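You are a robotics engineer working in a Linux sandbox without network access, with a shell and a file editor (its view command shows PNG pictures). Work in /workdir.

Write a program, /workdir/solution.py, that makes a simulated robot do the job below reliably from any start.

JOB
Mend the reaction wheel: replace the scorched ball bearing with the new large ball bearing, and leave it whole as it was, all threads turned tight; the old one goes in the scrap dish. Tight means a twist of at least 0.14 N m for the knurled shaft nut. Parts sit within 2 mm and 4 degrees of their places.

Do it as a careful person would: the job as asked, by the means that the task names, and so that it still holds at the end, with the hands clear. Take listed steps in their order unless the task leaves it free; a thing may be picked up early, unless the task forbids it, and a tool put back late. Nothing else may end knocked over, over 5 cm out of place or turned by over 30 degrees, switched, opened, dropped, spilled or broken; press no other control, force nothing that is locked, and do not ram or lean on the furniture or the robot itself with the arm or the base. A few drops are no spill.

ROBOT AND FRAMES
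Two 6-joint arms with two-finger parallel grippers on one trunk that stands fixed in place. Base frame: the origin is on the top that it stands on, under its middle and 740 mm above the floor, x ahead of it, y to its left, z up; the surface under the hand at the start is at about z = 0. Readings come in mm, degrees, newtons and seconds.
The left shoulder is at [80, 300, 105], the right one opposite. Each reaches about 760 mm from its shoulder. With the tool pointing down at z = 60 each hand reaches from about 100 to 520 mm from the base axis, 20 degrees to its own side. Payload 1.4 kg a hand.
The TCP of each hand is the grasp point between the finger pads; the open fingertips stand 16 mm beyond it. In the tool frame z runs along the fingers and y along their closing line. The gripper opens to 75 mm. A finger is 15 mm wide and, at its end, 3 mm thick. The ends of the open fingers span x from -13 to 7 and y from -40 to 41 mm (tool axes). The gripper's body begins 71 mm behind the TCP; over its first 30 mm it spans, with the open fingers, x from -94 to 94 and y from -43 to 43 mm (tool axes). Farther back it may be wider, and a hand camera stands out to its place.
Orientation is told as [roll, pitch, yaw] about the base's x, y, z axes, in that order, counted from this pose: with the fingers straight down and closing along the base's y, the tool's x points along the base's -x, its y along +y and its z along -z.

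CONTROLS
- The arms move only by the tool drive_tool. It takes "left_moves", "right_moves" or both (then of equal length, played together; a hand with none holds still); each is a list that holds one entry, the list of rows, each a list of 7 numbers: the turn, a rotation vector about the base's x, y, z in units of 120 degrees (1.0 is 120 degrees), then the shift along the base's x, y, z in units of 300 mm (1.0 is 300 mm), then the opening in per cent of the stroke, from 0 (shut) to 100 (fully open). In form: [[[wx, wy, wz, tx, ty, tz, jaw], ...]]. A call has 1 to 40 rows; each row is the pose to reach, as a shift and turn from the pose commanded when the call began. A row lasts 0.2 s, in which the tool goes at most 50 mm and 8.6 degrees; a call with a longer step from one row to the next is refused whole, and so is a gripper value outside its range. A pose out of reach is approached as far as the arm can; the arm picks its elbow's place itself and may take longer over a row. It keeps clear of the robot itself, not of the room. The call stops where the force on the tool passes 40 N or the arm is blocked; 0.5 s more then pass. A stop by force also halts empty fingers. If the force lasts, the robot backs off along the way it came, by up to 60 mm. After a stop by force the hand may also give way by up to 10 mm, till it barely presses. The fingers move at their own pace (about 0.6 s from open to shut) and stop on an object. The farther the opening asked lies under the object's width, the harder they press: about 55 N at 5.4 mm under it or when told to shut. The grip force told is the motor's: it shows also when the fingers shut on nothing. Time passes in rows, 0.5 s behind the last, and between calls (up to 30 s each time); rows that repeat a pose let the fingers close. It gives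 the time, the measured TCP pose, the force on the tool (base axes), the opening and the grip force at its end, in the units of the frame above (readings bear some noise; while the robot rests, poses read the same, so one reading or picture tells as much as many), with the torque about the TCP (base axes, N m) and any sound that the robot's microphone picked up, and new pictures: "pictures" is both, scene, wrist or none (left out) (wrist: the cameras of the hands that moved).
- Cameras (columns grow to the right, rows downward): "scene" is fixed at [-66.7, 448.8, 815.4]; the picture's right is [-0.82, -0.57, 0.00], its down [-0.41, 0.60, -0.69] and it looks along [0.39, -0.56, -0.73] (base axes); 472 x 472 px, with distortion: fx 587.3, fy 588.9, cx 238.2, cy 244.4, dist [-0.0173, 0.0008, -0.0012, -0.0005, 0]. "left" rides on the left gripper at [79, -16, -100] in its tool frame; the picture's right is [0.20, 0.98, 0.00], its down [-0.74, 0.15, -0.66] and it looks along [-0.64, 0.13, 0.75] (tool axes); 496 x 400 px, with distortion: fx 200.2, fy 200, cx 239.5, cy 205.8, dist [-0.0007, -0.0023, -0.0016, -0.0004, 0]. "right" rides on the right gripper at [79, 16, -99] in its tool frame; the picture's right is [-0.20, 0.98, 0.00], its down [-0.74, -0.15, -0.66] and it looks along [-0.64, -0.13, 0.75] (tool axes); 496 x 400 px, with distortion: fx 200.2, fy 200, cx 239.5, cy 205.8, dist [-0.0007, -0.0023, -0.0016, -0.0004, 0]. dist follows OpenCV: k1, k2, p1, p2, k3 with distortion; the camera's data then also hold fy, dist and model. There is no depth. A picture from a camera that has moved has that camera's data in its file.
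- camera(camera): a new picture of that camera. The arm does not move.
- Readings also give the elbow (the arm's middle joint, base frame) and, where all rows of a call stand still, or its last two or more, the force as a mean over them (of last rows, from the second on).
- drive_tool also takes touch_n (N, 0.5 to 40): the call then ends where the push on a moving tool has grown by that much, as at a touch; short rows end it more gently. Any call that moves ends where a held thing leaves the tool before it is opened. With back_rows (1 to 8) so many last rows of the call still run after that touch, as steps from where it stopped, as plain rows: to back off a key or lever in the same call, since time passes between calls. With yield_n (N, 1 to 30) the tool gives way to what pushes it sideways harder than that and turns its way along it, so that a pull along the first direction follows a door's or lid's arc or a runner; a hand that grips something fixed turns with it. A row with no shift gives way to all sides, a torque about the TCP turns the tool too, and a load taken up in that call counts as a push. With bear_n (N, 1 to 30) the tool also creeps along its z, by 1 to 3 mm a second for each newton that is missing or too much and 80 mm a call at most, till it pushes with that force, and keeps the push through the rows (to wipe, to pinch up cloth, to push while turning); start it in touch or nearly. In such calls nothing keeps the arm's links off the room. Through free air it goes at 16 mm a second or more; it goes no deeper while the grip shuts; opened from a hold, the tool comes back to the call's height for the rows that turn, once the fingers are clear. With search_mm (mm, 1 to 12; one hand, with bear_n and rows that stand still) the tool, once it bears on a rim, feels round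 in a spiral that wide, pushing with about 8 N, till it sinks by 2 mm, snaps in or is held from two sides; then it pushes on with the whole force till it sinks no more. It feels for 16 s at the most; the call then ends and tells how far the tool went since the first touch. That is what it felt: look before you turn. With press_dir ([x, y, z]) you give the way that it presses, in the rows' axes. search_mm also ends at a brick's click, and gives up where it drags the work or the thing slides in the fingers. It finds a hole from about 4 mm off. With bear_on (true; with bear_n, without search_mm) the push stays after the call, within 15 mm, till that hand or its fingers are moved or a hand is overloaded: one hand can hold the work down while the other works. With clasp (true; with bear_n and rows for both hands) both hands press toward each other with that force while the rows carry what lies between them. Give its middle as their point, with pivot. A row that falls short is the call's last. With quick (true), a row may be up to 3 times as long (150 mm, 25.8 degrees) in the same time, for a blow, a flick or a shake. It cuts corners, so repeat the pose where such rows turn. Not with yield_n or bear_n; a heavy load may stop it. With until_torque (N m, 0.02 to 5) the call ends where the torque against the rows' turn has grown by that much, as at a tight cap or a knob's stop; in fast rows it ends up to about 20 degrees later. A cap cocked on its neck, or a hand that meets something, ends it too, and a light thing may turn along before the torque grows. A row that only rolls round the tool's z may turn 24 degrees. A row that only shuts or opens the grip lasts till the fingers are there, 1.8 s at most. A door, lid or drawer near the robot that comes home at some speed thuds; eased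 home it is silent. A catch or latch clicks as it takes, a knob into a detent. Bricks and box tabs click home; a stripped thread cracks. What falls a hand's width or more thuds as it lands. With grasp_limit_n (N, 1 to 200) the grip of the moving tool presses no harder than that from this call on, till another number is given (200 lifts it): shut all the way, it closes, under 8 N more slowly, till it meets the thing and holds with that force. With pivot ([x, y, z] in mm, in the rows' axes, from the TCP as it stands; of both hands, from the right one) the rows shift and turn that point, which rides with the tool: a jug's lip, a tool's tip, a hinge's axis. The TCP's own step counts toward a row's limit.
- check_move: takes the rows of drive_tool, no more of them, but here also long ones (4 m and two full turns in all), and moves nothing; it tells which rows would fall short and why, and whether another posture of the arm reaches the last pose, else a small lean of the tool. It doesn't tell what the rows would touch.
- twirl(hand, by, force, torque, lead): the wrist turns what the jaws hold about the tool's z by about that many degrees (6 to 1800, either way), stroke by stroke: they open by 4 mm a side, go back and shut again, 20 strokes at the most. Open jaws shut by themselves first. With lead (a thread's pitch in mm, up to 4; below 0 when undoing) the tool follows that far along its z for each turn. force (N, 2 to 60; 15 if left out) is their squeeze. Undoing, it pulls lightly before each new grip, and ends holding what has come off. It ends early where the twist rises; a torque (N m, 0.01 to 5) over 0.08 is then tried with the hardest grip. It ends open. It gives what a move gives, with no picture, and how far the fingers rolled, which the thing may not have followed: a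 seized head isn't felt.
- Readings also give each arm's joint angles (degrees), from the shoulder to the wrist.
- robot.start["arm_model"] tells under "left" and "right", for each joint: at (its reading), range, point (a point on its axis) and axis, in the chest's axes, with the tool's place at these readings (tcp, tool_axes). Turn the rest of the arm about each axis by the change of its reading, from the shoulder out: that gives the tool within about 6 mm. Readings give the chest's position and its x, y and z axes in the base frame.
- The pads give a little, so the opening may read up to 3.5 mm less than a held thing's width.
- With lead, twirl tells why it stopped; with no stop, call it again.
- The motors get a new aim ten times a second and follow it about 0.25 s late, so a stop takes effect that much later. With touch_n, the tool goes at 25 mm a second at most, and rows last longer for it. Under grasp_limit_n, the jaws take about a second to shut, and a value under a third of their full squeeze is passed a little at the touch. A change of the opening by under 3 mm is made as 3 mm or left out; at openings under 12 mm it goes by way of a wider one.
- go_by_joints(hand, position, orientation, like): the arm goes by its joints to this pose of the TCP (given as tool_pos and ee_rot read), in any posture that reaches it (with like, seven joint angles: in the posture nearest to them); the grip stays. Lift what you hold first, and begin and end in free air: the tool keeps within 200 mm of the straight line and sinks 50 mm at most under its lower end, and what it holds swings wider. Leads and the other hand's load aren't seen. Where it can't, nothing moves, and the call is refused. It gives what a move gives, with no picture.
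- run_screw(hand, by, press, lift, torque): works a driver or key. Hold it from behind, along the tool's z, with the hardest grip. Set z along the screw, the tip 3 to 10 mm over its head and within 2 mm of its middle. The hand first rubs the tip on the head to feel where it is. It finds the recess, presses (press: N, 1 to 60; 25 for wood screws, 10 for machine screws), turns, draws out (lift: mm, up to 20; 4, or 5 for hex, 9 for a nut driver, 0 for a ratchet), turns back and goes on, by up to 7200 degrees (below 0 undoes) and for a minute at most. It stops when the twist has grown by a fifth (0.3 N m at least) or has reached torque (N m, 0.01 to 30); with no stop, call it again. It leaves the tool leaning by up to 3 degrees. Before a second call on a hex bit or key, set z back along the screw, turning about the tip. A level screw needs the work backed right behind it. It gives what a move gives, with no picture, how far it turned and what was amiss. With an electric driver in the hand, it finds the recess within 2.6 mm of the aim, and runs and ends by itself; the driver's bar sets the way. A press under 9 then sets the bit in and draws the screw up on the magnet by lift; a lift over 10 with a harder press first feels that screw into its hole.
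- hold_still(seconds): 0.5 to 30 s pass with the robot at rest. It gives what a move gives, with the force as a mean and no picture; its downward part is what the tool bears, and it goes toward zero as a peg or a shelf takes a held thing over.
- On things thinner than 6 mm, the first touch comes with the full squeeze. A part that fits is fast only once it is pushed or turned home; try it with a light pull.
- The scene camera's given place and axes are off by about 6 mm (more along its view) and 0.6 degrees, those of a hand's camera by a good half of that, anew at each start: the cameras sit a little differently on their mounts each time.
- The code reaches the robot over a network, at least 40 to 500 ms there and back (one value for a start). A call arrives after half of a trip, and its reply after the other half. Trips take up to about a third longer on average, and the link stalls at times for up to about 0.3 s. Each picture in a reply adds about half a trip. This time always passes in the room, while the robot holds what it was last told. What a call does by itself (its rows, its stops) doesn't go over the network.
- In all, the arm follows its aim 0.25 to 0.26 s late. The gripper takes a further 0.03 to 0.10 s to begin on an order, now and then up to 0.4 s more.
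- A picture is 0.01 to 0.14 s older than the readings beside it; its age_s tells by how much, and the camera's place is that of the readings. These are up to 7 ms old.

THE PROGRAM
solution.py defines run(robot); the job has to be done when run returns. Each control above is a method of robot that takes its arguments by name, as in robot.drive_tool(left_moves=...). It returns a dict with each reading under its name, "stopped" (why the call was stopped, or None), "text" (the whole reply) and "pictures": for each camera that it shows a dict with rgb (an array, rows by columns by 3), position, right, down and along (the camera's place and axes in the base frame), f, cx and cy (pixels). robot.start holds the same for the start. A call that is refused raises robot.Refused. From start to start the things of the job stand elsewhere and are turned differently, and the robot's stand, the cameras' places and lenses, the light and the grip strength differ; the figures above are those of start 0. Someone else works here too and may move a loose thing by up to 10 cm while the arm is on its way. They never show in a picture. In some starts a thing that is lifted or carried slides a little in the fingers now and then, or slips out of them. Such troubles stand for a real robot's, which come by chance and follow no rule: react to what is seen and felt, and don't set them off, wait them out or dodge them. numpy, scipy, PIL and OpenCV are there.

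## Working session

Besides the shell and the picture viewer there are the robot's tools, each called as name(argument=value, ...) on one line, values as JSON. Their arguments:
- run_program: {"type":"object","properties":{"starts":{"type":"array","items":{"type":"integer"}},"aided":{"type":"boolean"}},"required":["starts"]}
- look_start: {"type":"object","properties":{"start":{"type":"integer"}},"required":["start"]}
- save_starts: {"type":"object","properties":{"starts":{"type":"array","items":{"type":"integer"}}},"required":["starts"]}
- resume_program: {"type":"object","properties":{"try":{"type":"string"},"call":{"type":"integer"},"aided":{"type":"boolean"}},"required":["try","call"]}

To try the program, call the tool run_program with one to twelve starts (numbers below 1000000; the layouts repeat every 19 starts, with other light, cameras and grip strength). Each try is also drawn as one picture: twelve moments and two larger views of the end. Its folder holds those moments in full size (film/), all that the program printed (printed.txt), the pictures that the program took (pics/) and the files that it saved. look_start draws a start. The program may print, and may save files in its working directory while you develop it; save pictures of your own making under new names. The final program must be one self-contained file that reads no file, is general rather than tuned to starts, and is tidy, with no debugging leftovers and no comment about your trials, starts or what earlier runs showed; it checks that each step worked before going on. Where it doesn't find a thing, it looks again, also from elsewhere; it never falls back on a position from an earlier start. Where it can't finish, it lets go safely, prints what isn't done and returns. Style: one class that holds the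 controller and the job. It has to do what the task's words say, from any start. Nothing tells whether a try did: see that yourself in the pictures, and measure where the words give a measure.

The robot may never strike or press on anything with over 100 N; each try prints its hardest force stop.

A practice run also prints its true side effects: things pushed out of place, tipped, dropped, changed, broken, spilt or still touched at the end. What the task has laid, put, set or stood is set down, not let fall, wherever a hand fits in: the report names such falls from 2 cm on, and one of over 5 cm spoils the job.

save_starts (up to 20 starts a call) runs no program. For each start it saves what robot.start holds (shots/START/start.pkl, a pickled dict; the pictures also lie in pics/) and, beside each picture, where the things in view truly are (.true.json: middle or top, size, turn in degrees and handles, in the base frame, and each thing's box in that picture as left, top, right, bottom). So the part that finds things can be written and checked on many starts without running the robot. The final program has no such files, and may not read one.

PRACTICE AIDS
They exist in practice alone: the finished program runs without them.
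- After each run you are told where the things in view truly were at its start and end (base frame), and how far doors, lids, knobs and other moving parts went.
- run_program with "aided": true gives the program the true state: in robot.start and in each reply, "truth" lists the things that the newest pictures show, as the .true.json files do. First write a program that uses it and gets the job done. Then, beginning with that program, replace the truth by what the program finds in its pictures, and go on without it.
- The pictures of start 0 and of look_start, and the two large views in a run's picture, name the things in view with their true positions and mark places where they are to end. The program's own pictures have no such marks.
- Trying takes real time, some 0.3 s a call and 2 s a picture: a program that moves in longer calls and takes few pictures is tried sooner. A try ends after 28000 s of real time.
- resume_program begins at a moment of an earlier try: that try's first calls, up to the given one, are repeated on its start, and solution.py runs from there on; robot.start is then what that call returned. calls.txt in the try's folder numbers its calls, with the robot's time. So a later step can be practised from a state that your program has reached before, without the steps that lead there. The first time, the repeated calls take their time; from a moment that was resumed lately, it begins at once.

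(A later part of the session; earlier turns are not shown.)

```bash
cd /workdir; cat dev/p4_job.py; cat dev/x_shove.py; cat dev/mk.py
```

```text
    # ---------------------------------------------------------------- finding things

    def stand(self, direction, distance, height, lean):
        """A pose to look from; the direction counts toward the robot's middle."""
        place = self.around(direction * self.inward, distance, height)
        return self.reach(place, pose([0, 0, 0], leaning(lean)))

    def overlook(self, stand):
        self.go(stand, jaw=None if self.held else 75, pictures='wrist')
        return self.snap()

    def find_wheel(self, hand, known=None):
        """Sweep the table with one hand's camera; give the views if they show the wheel."""
        self.learn_arm(OTHER[hand])
        self.go(self.stand(*REST))
        self.learn_arm(hand)
        views = [self.overlook(self.stand(direction, *HIGH_STAND))
                 for direction in (-28, 0, 30, 55, 80)]
        fits = [self.fit_fingers(view) for view in views]
        most = max(count for _, count in fits)
        if most < 30:
            raise RuntimeError('the camera does not show the fingers')
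        self.mount[:3, 3] -= np.median([shift for shift, count in fits if count > 0.8 * most], 0)
        tries = [self.find_jig(view, known) for view in views]
        for direction in (68, 42, 15):
            if any(place is not None for _, place in tries):
                break
            views.append(self.overlook(self.stand(direction, *SEARCH_STANDS[1])))
            tries.append(self.find_jig(views[-1], known))
        best = int(np.argmax([count for count, _ in tries]))
        if tries[best][1] is None:
            return []
        self.error[18:] = tries[best][1]
        for view in [views[best]] + views[:best] + views[best + 1:]:
            self.register(view, WIDE_REACHES)
        return [self.orient(view) for view in views]

    def survey(self):
        """Find the wheel and choose the hand for it; then the dish, the bearing and bare table."""
        views = self.find_wheel('left')
        if not views or self.jig[1, 3] < -40:
            views = self.find_wheel('right')
        if not views:
            raise RuntimeError('the wheel was not found')
        self.main_column = self.column
        self.grid, self.room = self.clear_table(views)
        for name in ('dish', 'new bearing'):
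            self.note(views, name)
        self.map_wall()
        for name in ('dish', 'new bearing'):
            self.locate(name)
        self.map_wall()

    def map_wall(self):
        """Take the far edge of the bare table as the foot of the leaflet, which leans back."""
        taken = (self.room == 0) & (self.grid[:, 0] > self.jig[0, 3] + 95)
        for name, frame in {'wheel': self.jig, **self.places}.items():
            size = {'wheel': 125, 'dish': 100}.get(name, 50)
            taken &= np.linalg.norm(self.grid - frame[:3, 3], axis=1) > size
        rows = np.arange(-600, 601, 30)
        feet = [self.grid[taken & (self.grid[:, 1] == y), 0].min(initial=700) for y in rows]
        self.wall = [(x + depth + 18, y, 18, 30 + 2.5 * depth)
                     for x, y in zip(ndimage.median_filter(feet, 7), rows) if x < 700
                     for depth in (0, 30, 60, 90)]

    def note(self, views, name):
        """Take a thing's place from the fit that is best and that most other fits agree with."""
        if name == 'dish':
            seen = [found for found in map(self.see_dish, views) if found]
        else:
            seen = [found for view in views for found in self.sightings(view, name)]

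        def support(found):
            return found.count + sum(other.count for other in seen if np.linalg.norm(
                other.pose[:2, 3] - found.pose[:2, 3]) < 20)

        if seen:
            self.places[name] = max(seen, key=support).pose
        return bool(seen)

    def forget(self, name):
        if name in self.places:
            self.lost_at[name] = self.places.pop(name)[:3, 3]

    def visit(self, goal):
        """The view from a pose, or None if the arm can't get there."""
        try:
            if not self.is_free(goal):
                return None
            self.go(*self.route(goal), pictures='wrist')
        except LookupError:
            return None
        return self.look()

    def views_round(self, point):
        """Views of a point from three sides, with the fingertips as close over it as is safe."""
        obstacles, points, views = self.obstacles(), self.hand_points(75), []
        self.jaw, outward = 75, turn(UP * self.bearing_of(point))[:, 0]
        for shift, yaw in product((0, 45, -45, -90), (-60, 0, 60, 30, -30, 90, -90)):
            tips = (point + outward * shift + UP * height for height in (35, 55, 75, 95))
            goals = (self.hand_for(tip, pose(UP * 16, leaning(lean)), yaw)
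                     for tip in tips for lean in (25, 12, 38, 0, -15))
            for goal in goals:
                view = self.clearances(goal, points, obstacles).min() > 15 and self.visit(goal)
                if view:
                    views.append(view)
                    break
            if len(views) == 3:
                break
        return views

    def inspect(self, name, point):
        """Find out whether and how a part lies near a point."""
        part = PARTS[name]
        for _ in range(3):
            frame = self.agreed_pose(self.views_round(point + UP * part.top), name)
            self.places.pop(name, None)
            if frame is None:
                return False
            if name != 'nut' and frame[2, 2] < 0:
                frame = turned_over(name, frame)
            self.places[name], before, point = frame, point, self.footing(name, frame)
            if np.linalg.norm((point - before)[:2]) < 50:
                break
        return True

    def strays(self, view):
        """The places of small, unknown things that lie alone on the table under a view."""
        known = np.vstack([self.obstacles(), [*self.column, 105, 0]])  # with the arm's foot
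        for middle, size in map(cv2.minEnclosingCircle, self.blobs(view, is_dim, 10)):
            if (10 < size < 30 and np.linalg.norm(view.eye[:2] - middle) < 220
                    and np.all(np.linalg.norm(known[:, :2] - middle, axis=1) > known[:, 2] + 10)
                    and not self.on_leaflet(middle)):
                yield np.r_[middle, 0]

    def search(self, name):
        """Look for a thing from above: first round where it was last, then all over the table."""
        self.forget(name)
        last, tried = self.lost_at.get(name, self.jig[:3, 3]) * [1, 1, 0], []
        if name != 'dish' and self.inspect(name, last):
            return
        plans = [(direction, *row) for row in SEARCH_STANDS for direction in range(-80, 91, 17)
                 if -row[0] * np.sin(np.radians(direction)) < SIDE_ROOM[0]]
        plans.sort(key=lambda plan: np.linalg.norm(
            (carry(self.stand(*plan), [-15, 0, 100]) - last)[:2]))
        obstacles, points = self.obstacles(), self.hand_points(self.jaw)
        for stand in (self.stand(*plan) for plan in plans):
            view = self.clearances(stand, points, obstacles).min() > 15 and self.visit(stand)
            if not view:
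                continue
            if name == 'dish':
                if self.note([view], name):
                    return
                continue
            likely = [self.footing(name, found.pose) for found in self.guesses(view, name)[:3]]
            for point in likely + list(self.strays(view)):
                is_new = all(np.linalg.norm((point - other)[:2]) > 25 for other in tried)
                if is_new and abs(point[1]) < abs(self.column[1]) + SIDE_ROOM[1]:
                    tried.append(point)
                    if self.inspect(name, point):
                        return
        raise LookupError('the %s was not found' % name)

    def locate(self, name):
        if name not in self.places:
            self.search(name)
        return self.places[name]

    # ---------------------------------------------------------------- on the table

    @staticmethod
    def footing(name, frame):
        """Where an upright part would stand to be gripped at the same point as one at this pose."""
        core = UP * (PARTS[name].toe + 4.5)
        return carry(frame, core) - core

    @staticmethod
    def askew(frame):
        return abs(frame[2, 2]) < np.cos(np.radians(9))

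    def yaws_along(self, frame, point, offset=0):
        """The two yaws at which the pads are parallel to a tilted part's axis, plus an offset."""
        along = np.degrees(np.arctan2(frame[1, 2], frame[0, 2])) - self.bearing_of(point)
        return (along + offset + np.array([0, 180])) % 360 - 180

    def hold_for(self, name, frame):
        """The yaw and the grip that take a part so that it can be stood upright, with most room."""
        foot, options = self.footing(name, frame), []
        obstacles, points = self.obstacles(name), self.hand_points(PARTS[name].width + 20)
        yaws = self.yaws_along(frame, foot) if self.askew(frame) else np.arange(-105, 106, 15)
        keep_turn = 1.5 if name == 'cover' else 0.1  # the cover goes back on as it was
        for lean in PICK_LEANS:
            grip = self.grip_of(name, lean)
            for yaw in yaws:
                goals = [self.hand_for(foot + UP * height, grip, yaw) for height in (0, 30)]
                needed = self.lean_in(np.linalg.inv(goals[0]) @ frame)
                room = self.clearances(goals[0], points, obstacles)
                cost = (abs(needed) + abs(needed - np.clip(needed, *PUT_LEANS))
                        + keep_turn * abs(yaw)
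                        + (np.maximum(15 - room, 0) + 4 * np.maximum(3 - room, 0)).sum())
                options.append((cost, goals, yaw, grip))
        for _, goals, yaw, grip in sorted(options, key=lambda option: option[0]):
            if self.joints_for(goals[1]) is not None and self.is_free(goals[0]):
                return yaw, grip
        raise LookupError('the %s is out of reach' % name)

    def is_wedged(self, name, frame, goal):
        """Whether a part stands on edge beside something that leaves a finger no room."""
        obstacles = self.obstacles(name)
        return (abs(frame[2, 2]) < 0.35
                and self.clearances(frame, [UP * PARTS[name].top / 2], obstacles).min() > 0
                and self.clearances(goal, self.hand_points(self.jaw), obstacles).min() < -7)

    def draw_out(self, name, frame):
        """Take a part that stands on edge by its faces, and stand it where there is more room."""
        part = PARTS[name]
        middle, self.jaw = carry(frame, UP * part.top / 2), part.top + 20
        obstacles, points = self.obstacles(name), self.hand_points(self.jaw)

        def room(goal):
            return self.clearances(goal, points, obstacles).min()

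        goals = [self.hand_for(middle + UP * 3, pose(PAD_MIDDLE, leaning(lean)), yaw)
                 for lean in PICK_LEANS for yaw in self.yaws_along(frame, middle, 90)]
        goal = next((goal for goal in sorted(goals, key=room, reverse=True)
                     if room(goal) > -7 and self.is_free(goal)), None)
        if goal is None:
            raise LookupError('the %s is out of reach' % name)
        away = max(circle(0, 50, 12), key=lambda shift: room(pose(shift) @ goal))
        self.go(*self.route(self.raised(goal, 35)))
        self.go(goal, speed=70, pictures='wrist')
        self.align(lambda view: goal, 2, tries=2)
        self.forget(name)
        self.set_jaw(0, grasp_limit_n=20)
        if abs(self.width - part.top) < 4:
            self.lost_at[name] = middle + away
            self.go(pose(away + UP * 4) @ goal, pose(away + UP * (part.radius - middle[2])) @ goal,
                    speed=40, free=False)
        self.set_jaw(part.top + 20)
        self.rise(35)

    def hover(self, name):
        """Bring the open fingers over a loose part; give the yaw and the grip that take it."""
        part = PARTS[name]
        for _ in range(4):
            frame = self.locate(name)
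            yaw, grip = self.hold_for(name, frame)
            foot, self.jaw = self.footing(name, frame), part.width + 20
            if self.is_wedged(name, frame, self.hand_for(foot, grip, yaw)):
                self.draw_out(name, frame)
                continue
            self.travel(foot + UP * (part.top - part.toe + 24), grip, yaw)
            view = self.look()
            if self.askew(frame):
                return yaw, grip
            if not self.note([view], name):
                self.forget(name)
            elif np.linalg.norm(gap(self.places[name], frame)[:3]) < 12:
                return yaw, grip
        raise RuntimeError('the %s was not found from near by' % name)

    def pick_up(self, name):
        yaw, grip = self.hover(name)

        def goal_in(view):
            found = self.fit_part(view, name, self.places[name], (2, 1.5, 0.3), 4)
            if found.good:
                self.places[name] = found.pose
            elif angle(self.places[name][:3, 2], UP) < 9:
                raise RuntimeError('the %s is no longer under the hand' % name)
            return self.hand_for(self.footing(name, self.places[name]), grip, yaw)

        foot = self.footing(name, self.places[name])
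        above = PARTS[name].top - PARTS[name].toe + 10
        self.go(*[self.hand_for(foot + UP * height, grip, yaw) for height in (above, 0.5)],
                speed=70, pictures='wrist')
        self.align(goal_in, 1.3, 1.1)
        frame = self.places[name]
        self.forget(name)
        self.grasp(name, frame)
        self.rise(18)
        self.gauge(self.look())

    def fetch(self, name):
        """Take a loose part; till it sits straight in the fingers, stand it up and take it anew."""
        for _ in range(6):
            self.pick_up(name)
            if -7 < self.lean_in(self.held.pose) < (9 if name == 'nut' else 39):
                return
            self.set_down()
        raise RuntimeError('the %s could not be stood upright' % name)

    def parking_spot(self, name):
        """A bare place near the wheel where the hand can stand a part and take it up again."""
        radius, wheel = PARTS[name].radius, self.jig[:3, 3]
        spare = self.room - radius - 22
        for other, frame in self.places.items():
            size = 70 if other == 'dish' else PARTS[other].radius
            apart = 70 if 'cover' in (name, other) else 55
            spare = np.minimum(spare, np.linalg.norm(self.grid - frame[:3, 3], axis=1)
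                               - radius - size - apart)
        for snag in self.snags:
            spare = np.minimum(spare, np.linalg.norm((self.grid - snag)[:, :2], axis=1) - 130)
        beyond = self.grid - wheel
        # Weighed are: tight room, the mast, the leaflet, the dish's side and the arms' reach.
        excesses = [(12, -spare), (3, 200 - np.linalg.norm(self.grid, axis=1)),
                    (1.5, beyond[:, 0] - 20), (radius / 80, 60 + beyond[:, 1] * self.inward)]
        excesses += [(1.5, np.abs(np.linalg.norm(self.grid[:, :2] - column, axis=1) - 330) - 75)
                     for column in (self.column, self.main_column)]
        cost = np.linalg.norm(beyond, axis=1) + sum(weight * np.maximum(excess, 0)
                                                    for weight, excess in excesses)
        obstacles, points = self.obstacles(), self.hand_points(PARTS[name].width + 14)
        stance = self.stance()
        tilt = angle(self.held.pose[:3, 2], stance[:3, 2])
        # A part that won't land upright needs room for one of these leans and yaws afterwards.
        regrips = [(-35, -75), (-35, 75)] if tilt > 108 else [(-15, 0)] * int(tilt > 25)

        def has_room(spot, grip, yaw):
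            goal = self.hand_for(spot, grip, yaw)
            return self.clearances(goal, points, obstacles).min() > 8 and self.is_free(goal)

        for needs, spot in product((regrips, []), self.grid[np.argsort(cost)[:3000:3]]):
            if has_room(spot, stance, 0) and (not needs or any(
                    has_room(spot, self.grip_of(name, lean), yaw) for lean, yaw in needs)):
                return spot
        raise RuntimeError('there is no room to put the %s down' % name)

    def set_down(self):
        """Stand the held part on a bare place: lower it till the table bears it, and let go."""
        name = self.held.name
        part, spot = PARTS[name], self.parking_spot(name)
        self.travel(spot + UP * 16, self.stance())
        self.gauge(self.look())
        stance = self.stance()
        for depth in (0, 4, 8):
            self.go(self.reach(spot - UP * depth, stance), speed=30, free=False,
                    push=-part.weight - 1)
            foot = carry(self.tool, stance[:3, 3])
            if foot[2] > -depth - 1:
                break
        self.places[name] = pose(foot * [1, 1, 0])
        if angle(self.held.pose[:3, 2], stance[:3, 2]) > 25:
            self.forget(name)
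        self.release()
        self.rise(part.top - part.toe + 16)

    def scrap(self, name):
        """Lay a part in the dish, and see it lying there."""
        if not self.held and name not in self.stack and self.lies_in_dish(name):
            return
        self.take(name)
        for _ in range(4):
            foot = self.locate('dish')[:3, 3] * [1, 1, 0]
            self.travel(foot + UP * 52, self.held.pose)
            view = self.look()
            self.gauge(view)
            if not self.note([view], 'dish'):
                self.search('dish')
            elif np.linalg.norm(self.places['dish'][:2, 3] - foot[:2]) < 25:
                break
        else:
            raise RuntimeError('the dish was not found from near by')
        foot, grip = carry(self.places['dish'], UP * DISH.floor), self.held.pose
        points = np.vstack([carry(grip, solid(PARTS[name].profile)),
                            *self.hand_pieces(self.width)[1:]])
        lift = foot[2] - carry(self.reach(foot, grip), points)[:, 2].min()
        self.go(*[self.reach(foot + UP * (lift + height), grip) for height in (28, 2)], speed=60)
        if self.load_foot()[2] > foot[2] + lift + 5:
            self.go(self.reach(foot + UP * lift, grip), speed=30, free=False)
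        self.places[name] = pose([*self.load_foot()[:2], foot[2]])
        self.release(8)
        if not self.lies_in_dish(name):
            raise RuntimeError('the %s is not seen in the dish' % name)

    def lies_in_dish(self, name):
        """Look whether a part has the dish's colour all round it."""
        place = self.locate(name)[:3, 3] * [1, 1, 0]
        if self.on_jig(place, 20) or np.linalg.norm(place - self.locate('dish')[:3, 3]) > 150:
            return False
        self.travel(place + UP * 56, self.grip_of(name))
        return self.in_dish(self.look(), name)

    def in_dish(self, view, name):
        hulls = [cv2.convexHull(points) for points in self.blobs(view, DISH.colour, DISH.floor)]
        circles = map(cv2.minEnclosingCircle, self.blobs(view, PARTS[name].colour, DISH.floor))
        return any(11 < size < 40 and cv2.pointPolygonTest(hull, middle, True) > size / 2 + 4
                   for middle, size in circles for hull in hulls)
TARGET=[None]
_hold_for=WheelMender.hold_for; _set_down=WheelMender.set_down
def _hold2(s,name,frame):
    if TARGET[0] is None or (TARGET[1]=='back'): return _hold_for(s,name,frame)
    s.put_yaw,grip=_hold_for(s,name,pose(TARGET[0]))
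    ob=s.obstacles(name); pts=s.hand_points(52); foot=s.footing(name,frame)
    for yaw in sorted(range(-105,106,15),key=lambda y:abs(y)/10-min(20,s.clearances(s.hand_for(foot,grip,y),pts,ob).min())):
        if s.is_free(s.hand_for(foot,grip,yaw)): return yaw,grip
    raise LookupError('no pick')
def _down2(s):
    if TARGET[0] is None: return _set_down(s)
    name=s.held.name; p=TARGET[0]; st=s.stance() if TARGET[1]=='back' else s.held.pose
    yaw=_hold_for(s,name,pose(p))[0] if TARGET[1]=='back' else s.put_yaw
    s.travel(p+UP*16,st,yaw); s.look()
    s.go(s.reach(p,st,yaw),speed=30,free=False,push=-1.4)
    s.places[name]=pose(p); s.release(); s.rise(25); TARGET[2]=True
WheelMender.hold_for=_hold2; WheelMender.set_down=_down2
def extra(m):
    name='new bearing'; m.survey(); m.stage=0; m.check('surveyed')
    rng=np.random.default_rng(int(m.robot.start['pictures']['scene']['rgb'].sum()%9973) if 'scene' in m.robot.start['pictures'] else int(m.jig[0,3]*1000))
    home=m.places[name][:3,3]*[1,1,0]; done=0
    for k in range(8):
        for _ in range(2000):
            a=rng.uniform(0,6.283); p=home+rng.uniform(55,100)*np.array([np.cos(a),np.sin(a),0])
            if 72<np.linalg.norm(p)<135 and not m.on_jig(p,20) and np.linalg.norm(p[:2]-m.column)>100: break
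        else: print('## no target'); return
        TARGET[:]=[p,'there',False]; n=m.n
        try:
            if p[1]>-50: m.pick_up(name); m.set_down()
            else: m.ask_other_hand(name)
        except SETBACKS as e: print('## shove failed',p.round(),e)
        ok=TARGET[2]; TARGET[:]=[None,0,0]
        try: m.withdraw(); m.go(*m.route(m.stand(55,*HIGH_STAND)))
        except SETBACKS as e: print('## withdraw failed',e)
        if not ok: continue
        m.lost_at.pop(name,None); m.places[name]=pose(home); m.check('shoved'); n=m.n; t=m.now['clock']
        try: m.persist(m.take,name); print('## FETCHED from',p.round(),'calls %d-%d'%(n,m.n),'%.0f s'%(m.now['clock']-t))
        except SETBACKS as e: print('## FAILED from',p.round(),e,n,m.n); return
        TARGET[:]=[home,'back',False]
        try: m.set_down()
        except SETBACKS as e: print('## back failed',e); TARGET[0]=None; m.set_down(); home=m.places[name][:3,3]
        TARGET[:]=[None,0,0]; done+=1
        if done==3: return
extra.only=1
"""python3 dev/mk.py [resume=RUN:CALL] [stop=NAME] [extra=FILE] [final]"""
import sys; sys.path.insert(0,'/workdir/dev')
import build
a=dict(x.split('=') if '=' in x else (x,1) for x in sys.argv[1:]); src=build.source()
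if 'final' not in a:
    r=a.get('resume'); r=r and (r.split(':')[0],int(r.split(':')[1]))
    if 'attempts' in a: src+='\nATTEMPTS=%s\n'%a['attempts']
    src+='\n\nextra=None\n'+(open(a['extra']).read() if 'extra' in a else '')+f"\nimport sys; sys.path.insert(0,'/workdir/dev')\nimport dbg\nrun=dbg.make(globals(),{r!r},{a.get('stop')!r},extra,{eval('dict('+a['drop'].replace(':','=')+')') if 'drop' in a else None!r})\n"
open('/workdir/solution.py','w').write(src); compile(src,'s','exec')
```

```bash
cd /workdir; cp dev/final_057.py solution.py; ls runs | tail -20; ls runs/059_start14; grep -n "##\|yaw\|Trying\|could not" runs/059_start14/printed.txt | head -40; cat dev/dbg.py
```

```text
057_start402
057_start403
057_start404
057_start405
057_start406
057_start407
057_start408
057_start409
057_start410
057_start411
058_start400
058_start407
059_start1
059_start11
059_start12
059_start13
059_start14
059_start4
059_start5
059_start6
calls.txt
ck_0.pkl
ck_413.pkl
ck_427.pkl
ck_6.pkl
film
film.png
joints.txt
log.txt
pics
printed.txt
solution.py
views.pkl
1:## shove failed [ 85. -12.   0.] a place is out of reach
2:## shove failed [13. 98.  0.] a move was cut short: left hand out of reach, approached as far as the arm can
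3:## shove failed [67. 28.  0.] a move was cut short: left hand out of reach, approached as far as the arm can
4:## shove failed [118. -24.   0.] the new bearing could not be gripped
5:## shove failed [125.  10.   0.] the new bearing could not be gripped
6:## shove failed [ 31. 119.   0.] the new bearing was not found
7:## shove failed [41. 79.  0.] a move was cut short: stopped in row 22 (left hand): the arm was blocked (forearm on the robot's body); the commanded pose is now the measured one
8:## FETCHED from [113. -17.   0.] calls 413-422 15 s
"""development wrapper: logging, checkpoints, resuming"""
import sys,pickle,types,os,traceback,copy,json
import numpy as np
np.set_printoptions(precision=2,suppress=True,linewidth=220)
def f(a,n=1): return '['+' '.join(f'{x:.{n}f}' for x in np.ravel(a))+']'
NAMES={'cover':'wheel cover','nut':'knurled shaft nut','flywheel':'flywheel','small bearing':'small ball bearing','old bearing':'scorched ball bearing','new bearing':'large ball bearing','dish':'scrap dish'}
def make(G,resume=None,stop=None,extra=None,DROP=None):
    W=G['WheelMender']; gap=G['gap']
    class Dev(W):
        N=[0]
        n=property(lambda s:s.N[0])
        def __init__(s,robot):
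            s.views=[]; s.true={}
            if resume:
                s.__dict__.update(pickle.load(open(f'/workdir/runs/{resume[0]}/ck_{resume[1]}.pkl','rb'))); s.robot=robot; s.now['pictures']={}; s.map_wall(); s.__dict__.pop('n',0); s.N[0]=resume[1]; s.main_column=s.column
            else: W.__init__(s,robot); s.note_true(robot.start)
        def note_true(s,o):
            for t in o.get('truth',[]) or []:
                if 'centre' in t and 'foot_top_z' in t: s.true[t['name']]=t
        opening=False; dropped=0; rng=None
        def drive(s,aims,*a,**k):
            h=s.held
            if DROP and h and h.name not in s.stack and s.jaw==0 and s.dropped<DROP.get('max',4):
                if s.rng is None: s.rng=np.random.default_rng(int(abs(s.robot.start['left_tool_pos'][2])*1000+abs(s.robot.start['right_tool_pos'][0])*10+s.robot.start['pictures']['scene']['rgb'].sum()%9973 if 'scene' in s.robot.start.get('pictures',{}) else 0)+DROP.get('salt',0))
                if not hasattr(h,'fuse'): h.fuse=int(s.rng.integers(2,DROP.get('rows',36))) if s.rng.random()<DROP.get(h.name.split()[0],0) else 10**9
                if h.fuse<min(len(aims),38):
                    s.opening=True; s.dropped+=1; h.fuse,n=10**9,h.fuse
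                    k.pop('pictures',None)
                    try: W.drive(s,(aims+aims[-1:]*2)[:n+2],*a,**k)
                    finally: s.opening=False
                    print('## drop',h.name,'at',f(s.rel(s.tool@h.pose),0),'call',s.n)
                    s.call('hold_still',seconds=0.5)
                    return W.drive(s,[s.aim]*4)
                h.fuse-=len(aims)
            return W.drive(s,aims,*a,**k)
        def inspect(s,name,point):
            n=s.n; r=W.inspect(s,name,point); t=s.true.get(NAMES[name]); o=s.true.get('wheel0'); T=s.places.get(name)
            est='-' if T is None else f(G['carry'](T,[0,0,G['PARTS'][name].top/2])-s.jig[:3,3],0)+' tilt %.0f'%G['angle'](T[:3,2],G['UP'])
            print('## inspect',name,f'{n}-{s.n}','at',f((point-s.jig[:3,3])[:2],0),'est',est,'true',t and o and f(np.array(t['centre'])-[*o['centre'][:2],0],0)+' tilt %.0f'%t['tilt']); return r
        def hold_for(s,name,T):
            y,g=W.hold_for(s,name,T); print(('## ' if abs(s.lean_in(g))>1 else '   ')+'hold',name,'yaw %.0f lean %.0f'%(y,s.lean_in(g))); return y,g
        def draw_out(s,name,T):
            print('## draw out',name,s.n); W.draw_out(s,name,T); s.truths()
        def call(s,control,**k):
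            if s.opening and control=='drive_tool':
                for row in k[s.hand+'_moves'][0][-2:]: row[6]=(G['PARTS'][s.held.name].width+5)/.75
            o=W.call(s,control,**k); s.N[0]+=1; s.note_true(o)
            ex=[l for l in o['text'].split('\n') if not l.startswith(('left_','right_','clock','chest','left joints','right joints','truth','{','picture','every row','left hand would','right hand would'))and l.strip()]
            ex=[l[:160] for l in ex if 'png' not in l]
            if ex or o['stopped']: print('   !!',s.n,o['stopped'],ex)
            return o
        def rel(s,T): return (np.linalg.inv(s.jig)@T)[:3,3]
        def go(s,*goals,**k):
            mot=lambda T:s.solve(T,s.q,s.chain)[0]
            a0=mot(s.aim); m0=mot(s.read_pose(s.hand)); q0=s.q; t0=s.now['clock']; b0,l0=s.bias.copy(),s.lag.copy()
            r=W.go(s,*goals,**k); o=s.now
            open('joints.txt','a').write(json.dumps(dict(n=s.n,dt=o['clock']-t0,a0=list(a0),m0=list(m0),a1=list(mot(s.aim)),m1=list(mot(s.read_pose(s.hand))),want=list(s.solve(goals[-1],s.q)[0]),q0=list(q0),q1=list(s.q),free=k.get('free',True),force=s.force[2],bias=list(b0),lag=list(l0),ok=bool(r)))+'\n')
            print(f" {s.n} t{o['clock']:.0f} go",f(s.rel(goals[-1])),'miss',f(gap(goals[-1],s.tool)),'F',f(o[s.hand+'_contact_force']),'Tz %.2f w %.1f'%(o[s.hand+'_ft_torque'][2],s.width),{a:b for a,b in k.items() if a in('push','jaw')} or '')
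            return r
        def set_jaw(s,w,**k):
            T=s.tool; r=W.set_jaw(s,w,**k); print(f" {s.n} jaw",w,'->',s.width,s.now[s.hand+'_grip_force'],'moved',f(gap(s.tool,T))); return r
        def register(s,v,*a):
            T=np.linalg.inv(s.jig)@s.true_chain(v.q)[0]; r=W.register(s,v,*a)
            print('     reg',r,f(gap(np.linalg.inv(s.jig)@v.tool,T),2) if r else '')
            d=copy.copy(v); d.image=v.image.astype(np.float16); d.held=copy.deepcopy(v.held); d.jig=s.jig; d.n=s.n; d.mount=s.mount.copy(); d.true=copy.deepcopy(s.true); d.stack=dict(s.stack); s.views.append(d)
            return r
        def fit_part(s,v,name,T,*a,**k):
            r=W.fit_part(s,v,name,T,*a,**k); z=r.pose[:3,2]
            if a[0]==(5,6,10): return r
            print('     fit',name,r.count,'%.2f'%r.share,'at',f(s.rel(r.pose),2),'tilt',f(np.degrees(z[:2])),'moved',f(gap(r.pose,T)[:5]),'sd',f(np.sqrt(np.diag(r.doubt))[:5],2)); return r
        def nut_height(s,v,g):
            r=W.nut_height(s,v,g); print('     nut height',r and round(r,2),'guess %.2f'%g); return r
        def shaft_height(s,v,n):
            r=W.shaft_height(s,v,n); print('     shaft height',n,r and round(r,2)); return r
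        def see_dish(s,v):
            r=W.see_dish(s,v); print('     dish',r and (r.count,round(r.share,2),f(s.rel(r.pose)),round(gap(r.pose,np.eye(4))[5]))); return r
        def recover(s,n):
            s.check('recover'); W.recover(s,n); s.check('recovered')
        def truths(s):
            o=s.true.get('wheel0') or s.true.get('wheel cover')
            if o:
                s.true.setdefault('wheel0',o)
                print('   TRUTH',' | '.join(f"{n[:9]} {f(np.array(t['centre'][:2])-o['centre'][:2],0)} z{t['foot_top_z'][0]:.0f} tilt{t['tilt']}" for n,t in s.true.items() if n[:4] not in('leaf','whee','meta','wris') or n=='wheel cover'))
        def check(s,name):
            d={k:v for k,v in s.__dict__.items() if k not in('robot','views')}; d['now']={k:v for k,v in s.now.items() if k!='pictures'}
            pickle.dump(d,open(f'ck_{s.n}.pkl','wb')); print(f"== {name}: checkpoint {s.n} t={s.now['clock']:.0f} bias",f(s.bias,2),'lag',f(s.lag,2),'err',f(s.error[:6]),'jig',f(s.error[18:]),{k:f(s.rel(v)[:2],0) for k,v in s.places.items()}); s.truths()
        def steps(s):
            out=[]; on=not resume; 
            def wrap(i,name,fn):
                def g():
                    s.stage=i; s.check(name); fn()
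                return name,g
            for i,(name,fn) in enumerate(W.steps(s)):
                if name==stop: break
                if not resume or i>=s.stage: out.append(wrap(i,name,fn))
            s.last_stage=i+(name!=stop)
            return out
    def run(robot):
        out=sys.stdout; sys.stdout=open('log.txt','w')
        try: run2(robot)
        finally:
            sys.stdout.close(); sys.stdout=out; L=open('log.txt').read().split('\n')
            keep=[]
            for i,l in enumerate(L):
                if (l.startswith(('Trying','Stopped','The ','Traceback','##')) and not (extra and l.startswith(('## hold','## inspect')))) or 'Error' in l: keep.append(l[:200])
                if l.startswith('== recover:') and not DROP: keep+=[l[:36]]
            print('\n'.join(keep[:40]+[l[:260] for l in L[-2:-1]]))
    def run2(robot):
        m=Dev(robot)
        try:
            if extra is None or not getattr(extra,'only',0): m.work(); m.stage=m.last_stage
            if extra: m.check('extra'); extra(m)
            m.check('end')
        except Exception: traceback.print_exc(file=sys.stdout); m.check('failed')
        finally: pickle.dump(m.views,open('views.pkl','wb'))
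    return run
```

```bash
cd /workdir; grep -n "^==\|^##\|!!" runs/059_start14/log.txt | cut -c1-220 | head -60; echo; sed -n 1,60p runs/059_start14/log.txt | cut -c1-200
```

```text
1:== extra: checkpoint 0 t=0 bias [0.00 0.00 0.00 0.00 0.00 0.00] lag [0.45 0.70 0.60 0.30 0.50 0.65] err [0.0 0.0 0.0 0.0 0.0 0.0] jig [0.0 0.0 0.0] {}
24:== surveyed: checkpoint 6 t=15 bias [0.05 -0.26 0.13 -0.15 0.12 0.08] lag [0.38 0.44 0.53 0.35 0.34 0.60] err [-0.1 0.2 -0.9 -2.7 0.9 1.9] jig [236.9 132.9 0.8] {'dish': '[38 -173]', 'new bearing': '[-133 -59]'}
26:## hold new bearing yaw 45 lean 25
51:## shove failed [ 85. -12.   0.] a place is out of reach
64:## hold new bearing yaw 105 lean -10
77:   !! 37 None ["left hand out of reach, approached as far as the arm can: row 13 (row 13: the arm would meet the robot's body; short by 6.0 mm and 5.0 degrees)", 'the left forearm leant on something, up to 16 N']
78:   !! 38 None ['the left forearm leant on something, up to 16 N']
79:   !! 39 None ['the left forearm leant on something, up to 16 N']
81:## shove failed [13. 98.  0.] a move was cut short: left hand out of reach, approached as far as the arm can
93:## hold new bearing yaw -45 lean 35
118:   !! 193 None ["left hand out of reach, approached as far as the arm can: row 26 (row 26: the arm would meet the robot's body; short by 5.0 mm and 0.0 degrees)"]
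120:## shove failed [67. 28.  0.] a move was cut short: left hand out of reach, approached as far as the arm can
142:## inspect new bearing 212-218 at [92 123] est [87 123 16] tilt 89 true [87 122 16] tilt 90
162:## shove failed [118. -24.   0.] the new bearing could not be gripped
172:## inspect new bearing 236-242 at [92 123] est [91 124 16] tilt 90 true [92 123 16] tilt 90
186:## shove failed [125.  10.   0.] the new bearing could not be gripped
196:## inspect new bearing 253-259 at [96 123] est - true [88 106 16] tilt 90
205:## inspect new bearing 261-267 at [88 107] est - true [88 106 16] tilt 90
246:## inspect new bearing 305-307 at [303 217] est - true [88 106 16] tilt 90
261:## inspect new bearing 315-321 at [120 -164] est - true [88 106 16] tilt 90
272:## shove failed [ 31. 119.   0.] the new bearing was not found
282:## inspect new bearing 334-340 at [96 123] est - true [88 106 16] tilt 90
291:## inspect new bearing 342-348 at [88 107] est [88 107 16] tilt 90 true [88 106 16] tilt 90
292:## hold new bearing yaw 15 lean 30
309:   !! 371 stopped in row 22 (left hand): the arm was blocked (forearm on the robot's body); the commanded pose is now the measured one ["left hand out of reach, approached as far as the arm can: row 21 (row 21: the a
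310:   !! 372 None ['stops so far: 1']
311:## shove failed [41. 79.  0.] a move was cut short: stopped in row 22 (left hand): the arm was blocked (forearm on the robot's body); the commanded pose is now the measured one
312:   !! 373 None ['stops so far: 1']
314:   !! 380 None ['stops so far: 1']
319:   !! 381 None ['stops so far: 1']
321:   !! 382 None ['stops so far: 1']
323:   !! 383 None ['stops so far: 1']
325:   !! 384 None ['stops so far: 1']
327:   !! 385 None ['stops so far: 1']
329:   !! 386 None ['stops so far: 1']
331:   !! 388 None ['stops so far: 1']
334:   !! 390 None ['stops so far: 1']
337:   !! 392 None ['stops so far: 1']
340:   !! 394 None ['stops so far: 1']
343:   !! 396 None ['stops so far: 1']
346:   !! 398 None ['stops so far: 1']
349:## inspect new bearing 386-398 at [35 315] est [90 370 4] tilt 1 true [92 366 5] tilt 0
351:   !! 402 None ['stops so far: 1']
356:   !! 403 None ['stops so far: 1']
360:   !! 404 None ['stops so far: 1']
364:   !! 405 None ['stops so far: 1']
366:   !! 406 None ['stops so far: 1']
371:   !! 407 None ['stops so far: 1']
374:   !! 408 None ['stops so far: 1']
376:   !! 409 None ['stops so far: 1']
378:   !! 410 None ['stops so far: 1']
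380:   !! 411 None ['stops so far: 1']
382:   !! 412 None ['stops so far: 1']
384:   !! 413 None ['stops so far: 1']
386:== shoved: checkpoint 413 t=632 bias [-0.17 0.36 -1.05 0.26 -0.10 0.16] lag [0.26 0.71 1.11 0.60 0.34 0.37] err [-0.5 0.2 -0.6 -3.2 0.6 1.5] jig [237.7 131.5 0.7] {'dish': '[37 -171]', 'new bearing': '[-133 -58]'}
389:   !! 415 None ['stops so far: 1']
395:   !! 417 None ['stops so far: 1']
400:   !! 418 None ['stops so far: 1']
404:   !! 419 None ['stops so far: 1']
408:   !! 420 None ['stops so far: 1']

== extra: checkpoint 0 t=0 bias [0.00 0.00 0.00 0.00 0.00 0.00] lag [0.45 0.70 0.60 0.30 0.50 0.65] err [0.0 0.0 0.0 0.0 0.0 0.0] jig [0.0 0.0 0.0] {}
   TRUTH large bal [-134 -60] z0 tilt0 | wheel cov [0 0] z18 tilt0 | scrap dis [37 -171] z0 tilt0
 1 t3 go [212.0 -468.7 185.0] miss [0.1 0.3 -0.4 0.2 0.1 -0.4] F [0.9 0.4 -1.1] Tz -0.02 w 75.2 
 2 t6 go [241.1 396.2 200.0] miss [0.8 -1.9 -2.2 -0.6 0.2 -0.1] F [-0.5 -1.1 -2.2] Tz 0.04 w 75.2 {'jaw': 75}
 3 t8 go [265.1 300.0 200.0] miss [1.3 1.6 2.1 0.3 -0.6 1.0] F [-1.8 0.0 -1.6] Tz -0.01 w 75.2 {'jaw': 75}
 4 t10 go [237.6 197.5 200.0] miss [-1.2 -0.6 0.9 -0.3 -0.2 -0.1] F [-0.4 1.6 -1.4] Tz 0.02 w 75.2 {'jaw': 75}
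 5 t12 go [177.7 132.1 200.0] miss [0.6 1.1 0.4 0.2 -0.3 0.2] F [0.1 0.2 0.0] Tz 0.00 w 75.2 {'jaw': 75}
 6 t15 go [95.7 98.1 200.0] miss [0.1 0.1 -0.6 -0.2 -0.0 -0.3] F [0.4 1.7 -0.8] Tz 0.00 w 75.2 {'jaw': 75}
     reg True [-9.30 10.73 4.61 -1.78 -2.09 -3.47]
     reg False 
     reg True [11.25 4.40 0.08 -0.04 -0.74 -0.24]
     reg True [-0.76 1.49 0.83 -0.19 -0.15 0.16]
     reg True [-1.32 0.41 -2.40 0.14 -0.16 0.04]
     dish None
     dish None
     dish (99, np.float64(0.9), '[37.6 -172.6 -4.6]', 77)
     dish (89, np.float64(0.87), '[38.4 -171.2 -2.1]', 77)
     dish (95, np.float64(0.99), '[36.8 -171.8 0.1]', 77)
     fit new bearing 8 0.13 at [194.46 136.68 1.03] tilt [-0.0 0.0] moved [-3.0 -8.8 1.0 -0.0 -0.0] sd [2.11 0.47 2.09 0.30 0.30]
     fit new bearing 9 0.15 at [197.87 176.71 0.16] tilt [-0.0 0.0] moved [8.7 11.6 0.2 -0.0 -0.0] sd [2.22 0.63 2.06 0.30 0.30]
     fit new bearing 9 0.15 at [204.44 184.89 -0.61] tilt [-0.0 -0.0] moved [-12.0 8.5 -0.6 0.0 -0.0] sd [2.39 0.85 1.92 0.30 0.30]
     fit new bearing 60 1.00 at [-132.92 -59.36 -2.01] tilt [0.0 -0.1] moved [0.0 -0.9 -2.0 0.1 0.0] sd [0.08 0.42 0.89 0.29 0.29]
     fit new bearing 60 1.00 at [-134.11 -60.37 -0.84] tilt [0.0 -0.0] moved [0.2 -0.3 -0.8 0.0 0.0] sd [0.20 0.46 1.08 0.29 0.29]
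== surveyed: checkpoint 6 t=15 bias [0.05 -0.26 0.13 -0.15 0.12 0.08] lag [0.38 0.44 0.53 0.35 0.34 0.60] err [-0.1 0.2 -0.9 -2.7 0.9 1.9] jig [236.9 132.9 0.8] {'dish': '[38 -173]', 'new bearing': '[
   TRUTH large bal [-134 -60] z0 tilt0 | wheel cov [0 0] z18 tilt0 | scrap dis [37 -171] z0 tilt0
## hold new bearing yaw 45 lean 25
 11 t26 go [-137.1 -56.4 49.5] miss [1.0 -0.4 -0.6 0.3 -0.1 -0.1] F [-0.7 -0.4 1.1] Tz -0.02 w 52.0 
     reg True [-0.10 1.99 -0.57 0.34 0.18 0.07]
     fit new bearing 60 1.00 at [-134.82 -61.21 -0.49] tilt [0.2 -0.1] moved [-2.3 -2.4 1.5 0.0 0.2] sd [0.47 0.25 0.39 0.25 0.25]
     fit new bearing 60 1.00 at [-134.88 -61.18 -0.44] tilt [0.2 -0.0] moved [0.2 -0.1 -0.4 0.0 0.2] sd [0.47 0.25 0.39 0.25 0.25]
 12 t28 go [-139.0 -58.3 18.5] miss [-0.1 -0.7 -1.1 -0.2 0.0 0.1] F [-0.6 0.9 5.2] Tz 0.01 w 52.0 
     reg True [0.90 0.15 0.17 0.18 -0.01 0.10]
     fit new bearing 58 0.97 at [-135.03 -61.78 -0.47] tilt [0.1 -0.1] moved [-0.3 -0.4 0.0 0.1 -0.1] sd [0.54 0.28 0.31 0.24 0.23]
 13 t29 go [-139.2 -58.8 18.0] miss [-1.0 -1.6 -1.7 -0.4 0.2 -0.0] F [0.9 3.1 6.3] Tz -0.07 w 51.6 
     reg True [0.17 -0.11 0.01 -0.05 -0.04 0.15]
     fit new bearing 56 0.93 at [-135.29 -61.66 -0.41] tilt [0.2 -0.2] moved [-0.3 0.2 0.1 0.0 0.1] sd [0.56 0.28 0.32 0.23 0.23]
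 14 t30 go [-139.5 -58.7 18.1] miss [-1.1 -1.3 -1.4 -0.4 0.2 -0.2] F [0.6 2.0 9.2] Tz -0.02 w 51.6 
     reg True [0.26 -0.21 0.19 -0.02 -0.02 0.08]
     fit new bearing 58 0.97 at [-135.52 -61.79 -0.28] tilt [0.2 -0.3] moved [-0.3 -0.1 0.1 0.1 0.0] sd [0.55 0.28 0.32 0.23 0.23]
 15 t31 go [-139.7 -58.8 18.2] miss [-1.4 -1.3 -1.5 -0.4 0.3 -0.2] F [1.2 2.5 9.6] Tz 0.01 w 51.6 
     reg True [0.13 -0.28 0.20 -0.02 -0.02 0.02]
     fit new bearing 58 0.97 at [-134.84 -62.38 -0.60] tilt [0.3 -0.3] moved [0.7 -0.6 -0.3 -0.0 0.1] sd [0.53 0.28 0.31 0.23 0.23]
 16 t32 go [-139.0 -59.4 17.9] miss [-0.7 -1.6 -1.9 -0.2 0.3 -0.1] F [0.3 2.3 9.8] Tz -0.03 w 51.6 
     reg True [0.15 -0.09 0.05 0.02 -0.01 0.04]
     fit new bearing 57 0.95 at [-134.64 -62.54 -0.68] tilt [0.2 -0.4] moved [0.2 -0.2 -0.1 0.1 -0.1] sd [0.54 0.29 0.31 0.23 0.23]
 17 jaw 0 -> 30.8 50.1 moved [-0.1 -2.6 -0.3 -0.7 -0.0 -0.1]
 18 t35 go [-138.2 -60.5 37.5] miss [0.7 2.2 2.0 0.4 -0.1 0.1] F [0.3 0.0 -2.4] Tz -0.02 w 30.8 
     reg True [-1.03 -0.72 -0.26 0.06 0.33 -0.05]
     fit new bearing 47 0.84 at [-135.31 -66.57 14.85] tilt [0.1 0.2] moved [1.2 -0.9 -0.2 -0.2 -0.5] sd [0.79 0.41 0.44 0.38 0.38]
     fit new bearing 47 0.84 at [-135.15 -66.63 14.78] tilt [0.0 0.2] moved [0.6 -0.5 -0.7 -0.2 -0.6] sd [0.89 0.47 0.50 0.40 0.41]
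## shove failed [ 85. -12.   0.] a place is out of reach
 19 t38 go [-139.9 -63.4 103.4] miss [0.6 3.0 2.4 0.6 -0.2 0.2] F [1.0 0.6 -1.6] Tz 0.01 w 30.8 
 21 t43 go [69.5 127.5 36.4] miss [0.8 0.6 6.2 0.3 -0.1 0.1] F [0.0 -0.9 0.9] Tz 0.03 w 30.8 
     reg True [0.14 2.38 0.77 -0.28 -0.36 -0.54]
     fit new bearing 35 0.62 at [74.40 128.21 10.37] tilt [-0.4 0.7] moved [-0.1 -0.1 -0.2 -0.1 -0.2] sd [0.99 0.13 0.49 0.43 0.42]
     fit new bearing 34 0.61 at [74.36 128.23 10.37] tilt [-0.3 0.6] moved [-0.1 -0.1 -0.2 -0.1 -0.1] sd [1.16 0.13 0.57 0.45 0.49]
 22 t44 go [68.8 128.9 20.6] miss [1.4 0.3 2.5 0.1 -0.3 0.2] F [-1.0 1.5 4.2] Tz -0.04 w 30.8 {'push': -1.4}
 23 t45 go [68.8 128.9 16.6] miss [1.3 0.7 -1.3 -0.0 -0.3 0.1] F [-2.9 0.1 11.0] Tz 0.02 w 30.8 {'push': -1.4}
 24 jaw 44 -> 43.6 0.0 moved [-0.4 -3.3 0.1 -0.5 -0.1 -0.3]
 25 t48 go [67.0 125.0 43.1] miss [-3.8 1.1 -0.4 0.2 0.9 0.0] F [0.4 -0.1 -1.7] Tz -0.04 w 43.6 
```

```bash
cd /workdir; mkdir -p dev/bak11 && cp dev/p*.py dev/bak11/; cat dev/ed.py; grep -n "find_jig\|find_wheel" dev/p*.py dev/x_*.py dev/dbg.py; grep -n "^==\|^##\|!!" runs/059_start1/log.txt | grep -v "stops so far" | cut -c1-240 | head -40
```

```text
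def sub(p,*pairs):
    p='/workdir/dev/'+p; s=open(p).read()
    for a,b in zip(pairs[::2],pairs[1::2]):
        assert s.count(a)==1,(p,a,s.count(a)); s=s.replace(a,b)
    open(p,'w').write(s)
def cut(p,start,end,new):
    p='/workdir/dev/'+p; s=open(p).read(); assert s.count(start)==1,(start,s.count(start))
    a=s.index(start); b=s.index(end,a+1) if end else len(s); open(p,'w').write(s[:a]+new+s[b:])
dev/p2_eye.py:417:    def find_jig(self, view, known):
dev/p4_job.py:13:    def find_wheel(self, hand, known=None):
dev/p4_job.py:25:        tries = [self.find_jig(view, known) for view in views]
dev/p4_job.py:30:            tries.append(self.find_jig(views[-1], known))
dev/p4_job.py:41:        views = self.find_wheel('left')
dev/p4_job.py:43:            views = self.find_wheel('right')
dev/p9_main.py:25:            views = helper.find_wheel(OTHER[self.hand], self.jig[:3, 3])
dev/x_320.py:10:    views=m.find_wheel('left',np.array([270.,80,0]))
1:== extra: checkpoint 0 t=0 bias [0.00 0.00 0.00 0.00 0.00 0.00] lag [0.45 0.70 0.60 0.30 0.50 0.65] err [0.0 0.0 0.0 0.0 0.0 0.0] jig [0.0 0.0 0.0] {}
21:== surveyed: checkpoint 6 t=14 bias [-0.00 -0.12 -0.06 0.05 0.10 0.15] lag [0.42 0.59 0.63 0.30 0.37 0.57] err [0.2 0.4 0.2 3.0 1.4 3.1] jig [160.2 79.7 0.1] {'dish': '[50 -292]', 'new bearing': '[-62 -120]'}
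41:## inspect new bearing 13-19 at [-68 -149] est [-82 -139 26] tilt 2 true [-62 -123 5] tilt 0
42:## hold new bearing yaw 75 lean 20
79:## shove failed [  57. -103.    0.] a move was cut short: stopped in row 6 (right hand): the force on the tool passed its limit at 44 N (the readings are from after the stop); the commanded pose is now the measured one
123:## inspect new bearing 67-82 at [-72 -136] est [-107 -218 29] tilt 3 true [-91 -200 5] tilt 0
166:## inspect new bearing 275-292 at [-188 -182] est - true [-91 -200 5] tilt 0
180:## inspect new bearing 294-309 at [-157 -191] est [-150 -188 30] tilt 5 true [-91 -200 5] tilt 0
181:## hold new bearing yaw -45 lean 30
249:## inspect new bearing 372-384 at [-196 -184] est - true [-96 -196 5] tilt 0
263:## inspect new bearing 386-402 at [-184 -183] est [-181 -176 30] tilt 7 true [-96 -196 5] tilt 0
306:## inspect new bearing 596-602 at [-119 -231] est [-137 -219 18] tilt 4 true [-96 -196 5] tilt 0
348:## inspect new bearing 628-641 at [-197 -162] est - true [-96 -196 5] tilt 0
362:## inspect new bearing 643-659 at [-182 -182] est [-179 -175 31] tilt 7 true [-96 -196 5] tilt 0
363:## hold new bearing yaw 45 lean 30
369:## hold new bearing yaw -60 lean 35
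385:## inspect new bearing 748-756 at [-194 -197] est [-175 -178 30] tilt 7 true [-96 -196 5] tilt 0
427:## inspect new bearing 949-964 at [-153 -178] est [-173 -183 27] tilt 2 true [-96 -196 5] tilt 0
428:## hold new bearing yaw 45 lean 25
434:## hold new bearing yaw -60 lean -5
440:## hold new bearing yaw -60 lean -5
486:## shove failed [ 66. -95.   0.] a move was cut short: stopped in row 7 (right hand): the arm was blocked (hand on something outside); the commanded pose is now the measured one
521:## inspect new bearing 1051-1075 at [-191 -179] est - true [-37 -132 5] tilt 0
534:## inspect new bearing 1077-1083 at [-105 -138] est - true [-37 -132 5] tilt 0
555:== end: checkpoint 1095 t=873 bias [1.13 -0.00 -0.00 0.70 1.21 1.56] lag [0.90 0.65 0.60 0.15 0.25 0.33] err [0.2 0.4 0.2 3.0 1.4 3.1] jig [160.2 79.7 0.1] {'dish': '[50 -292]'}
```

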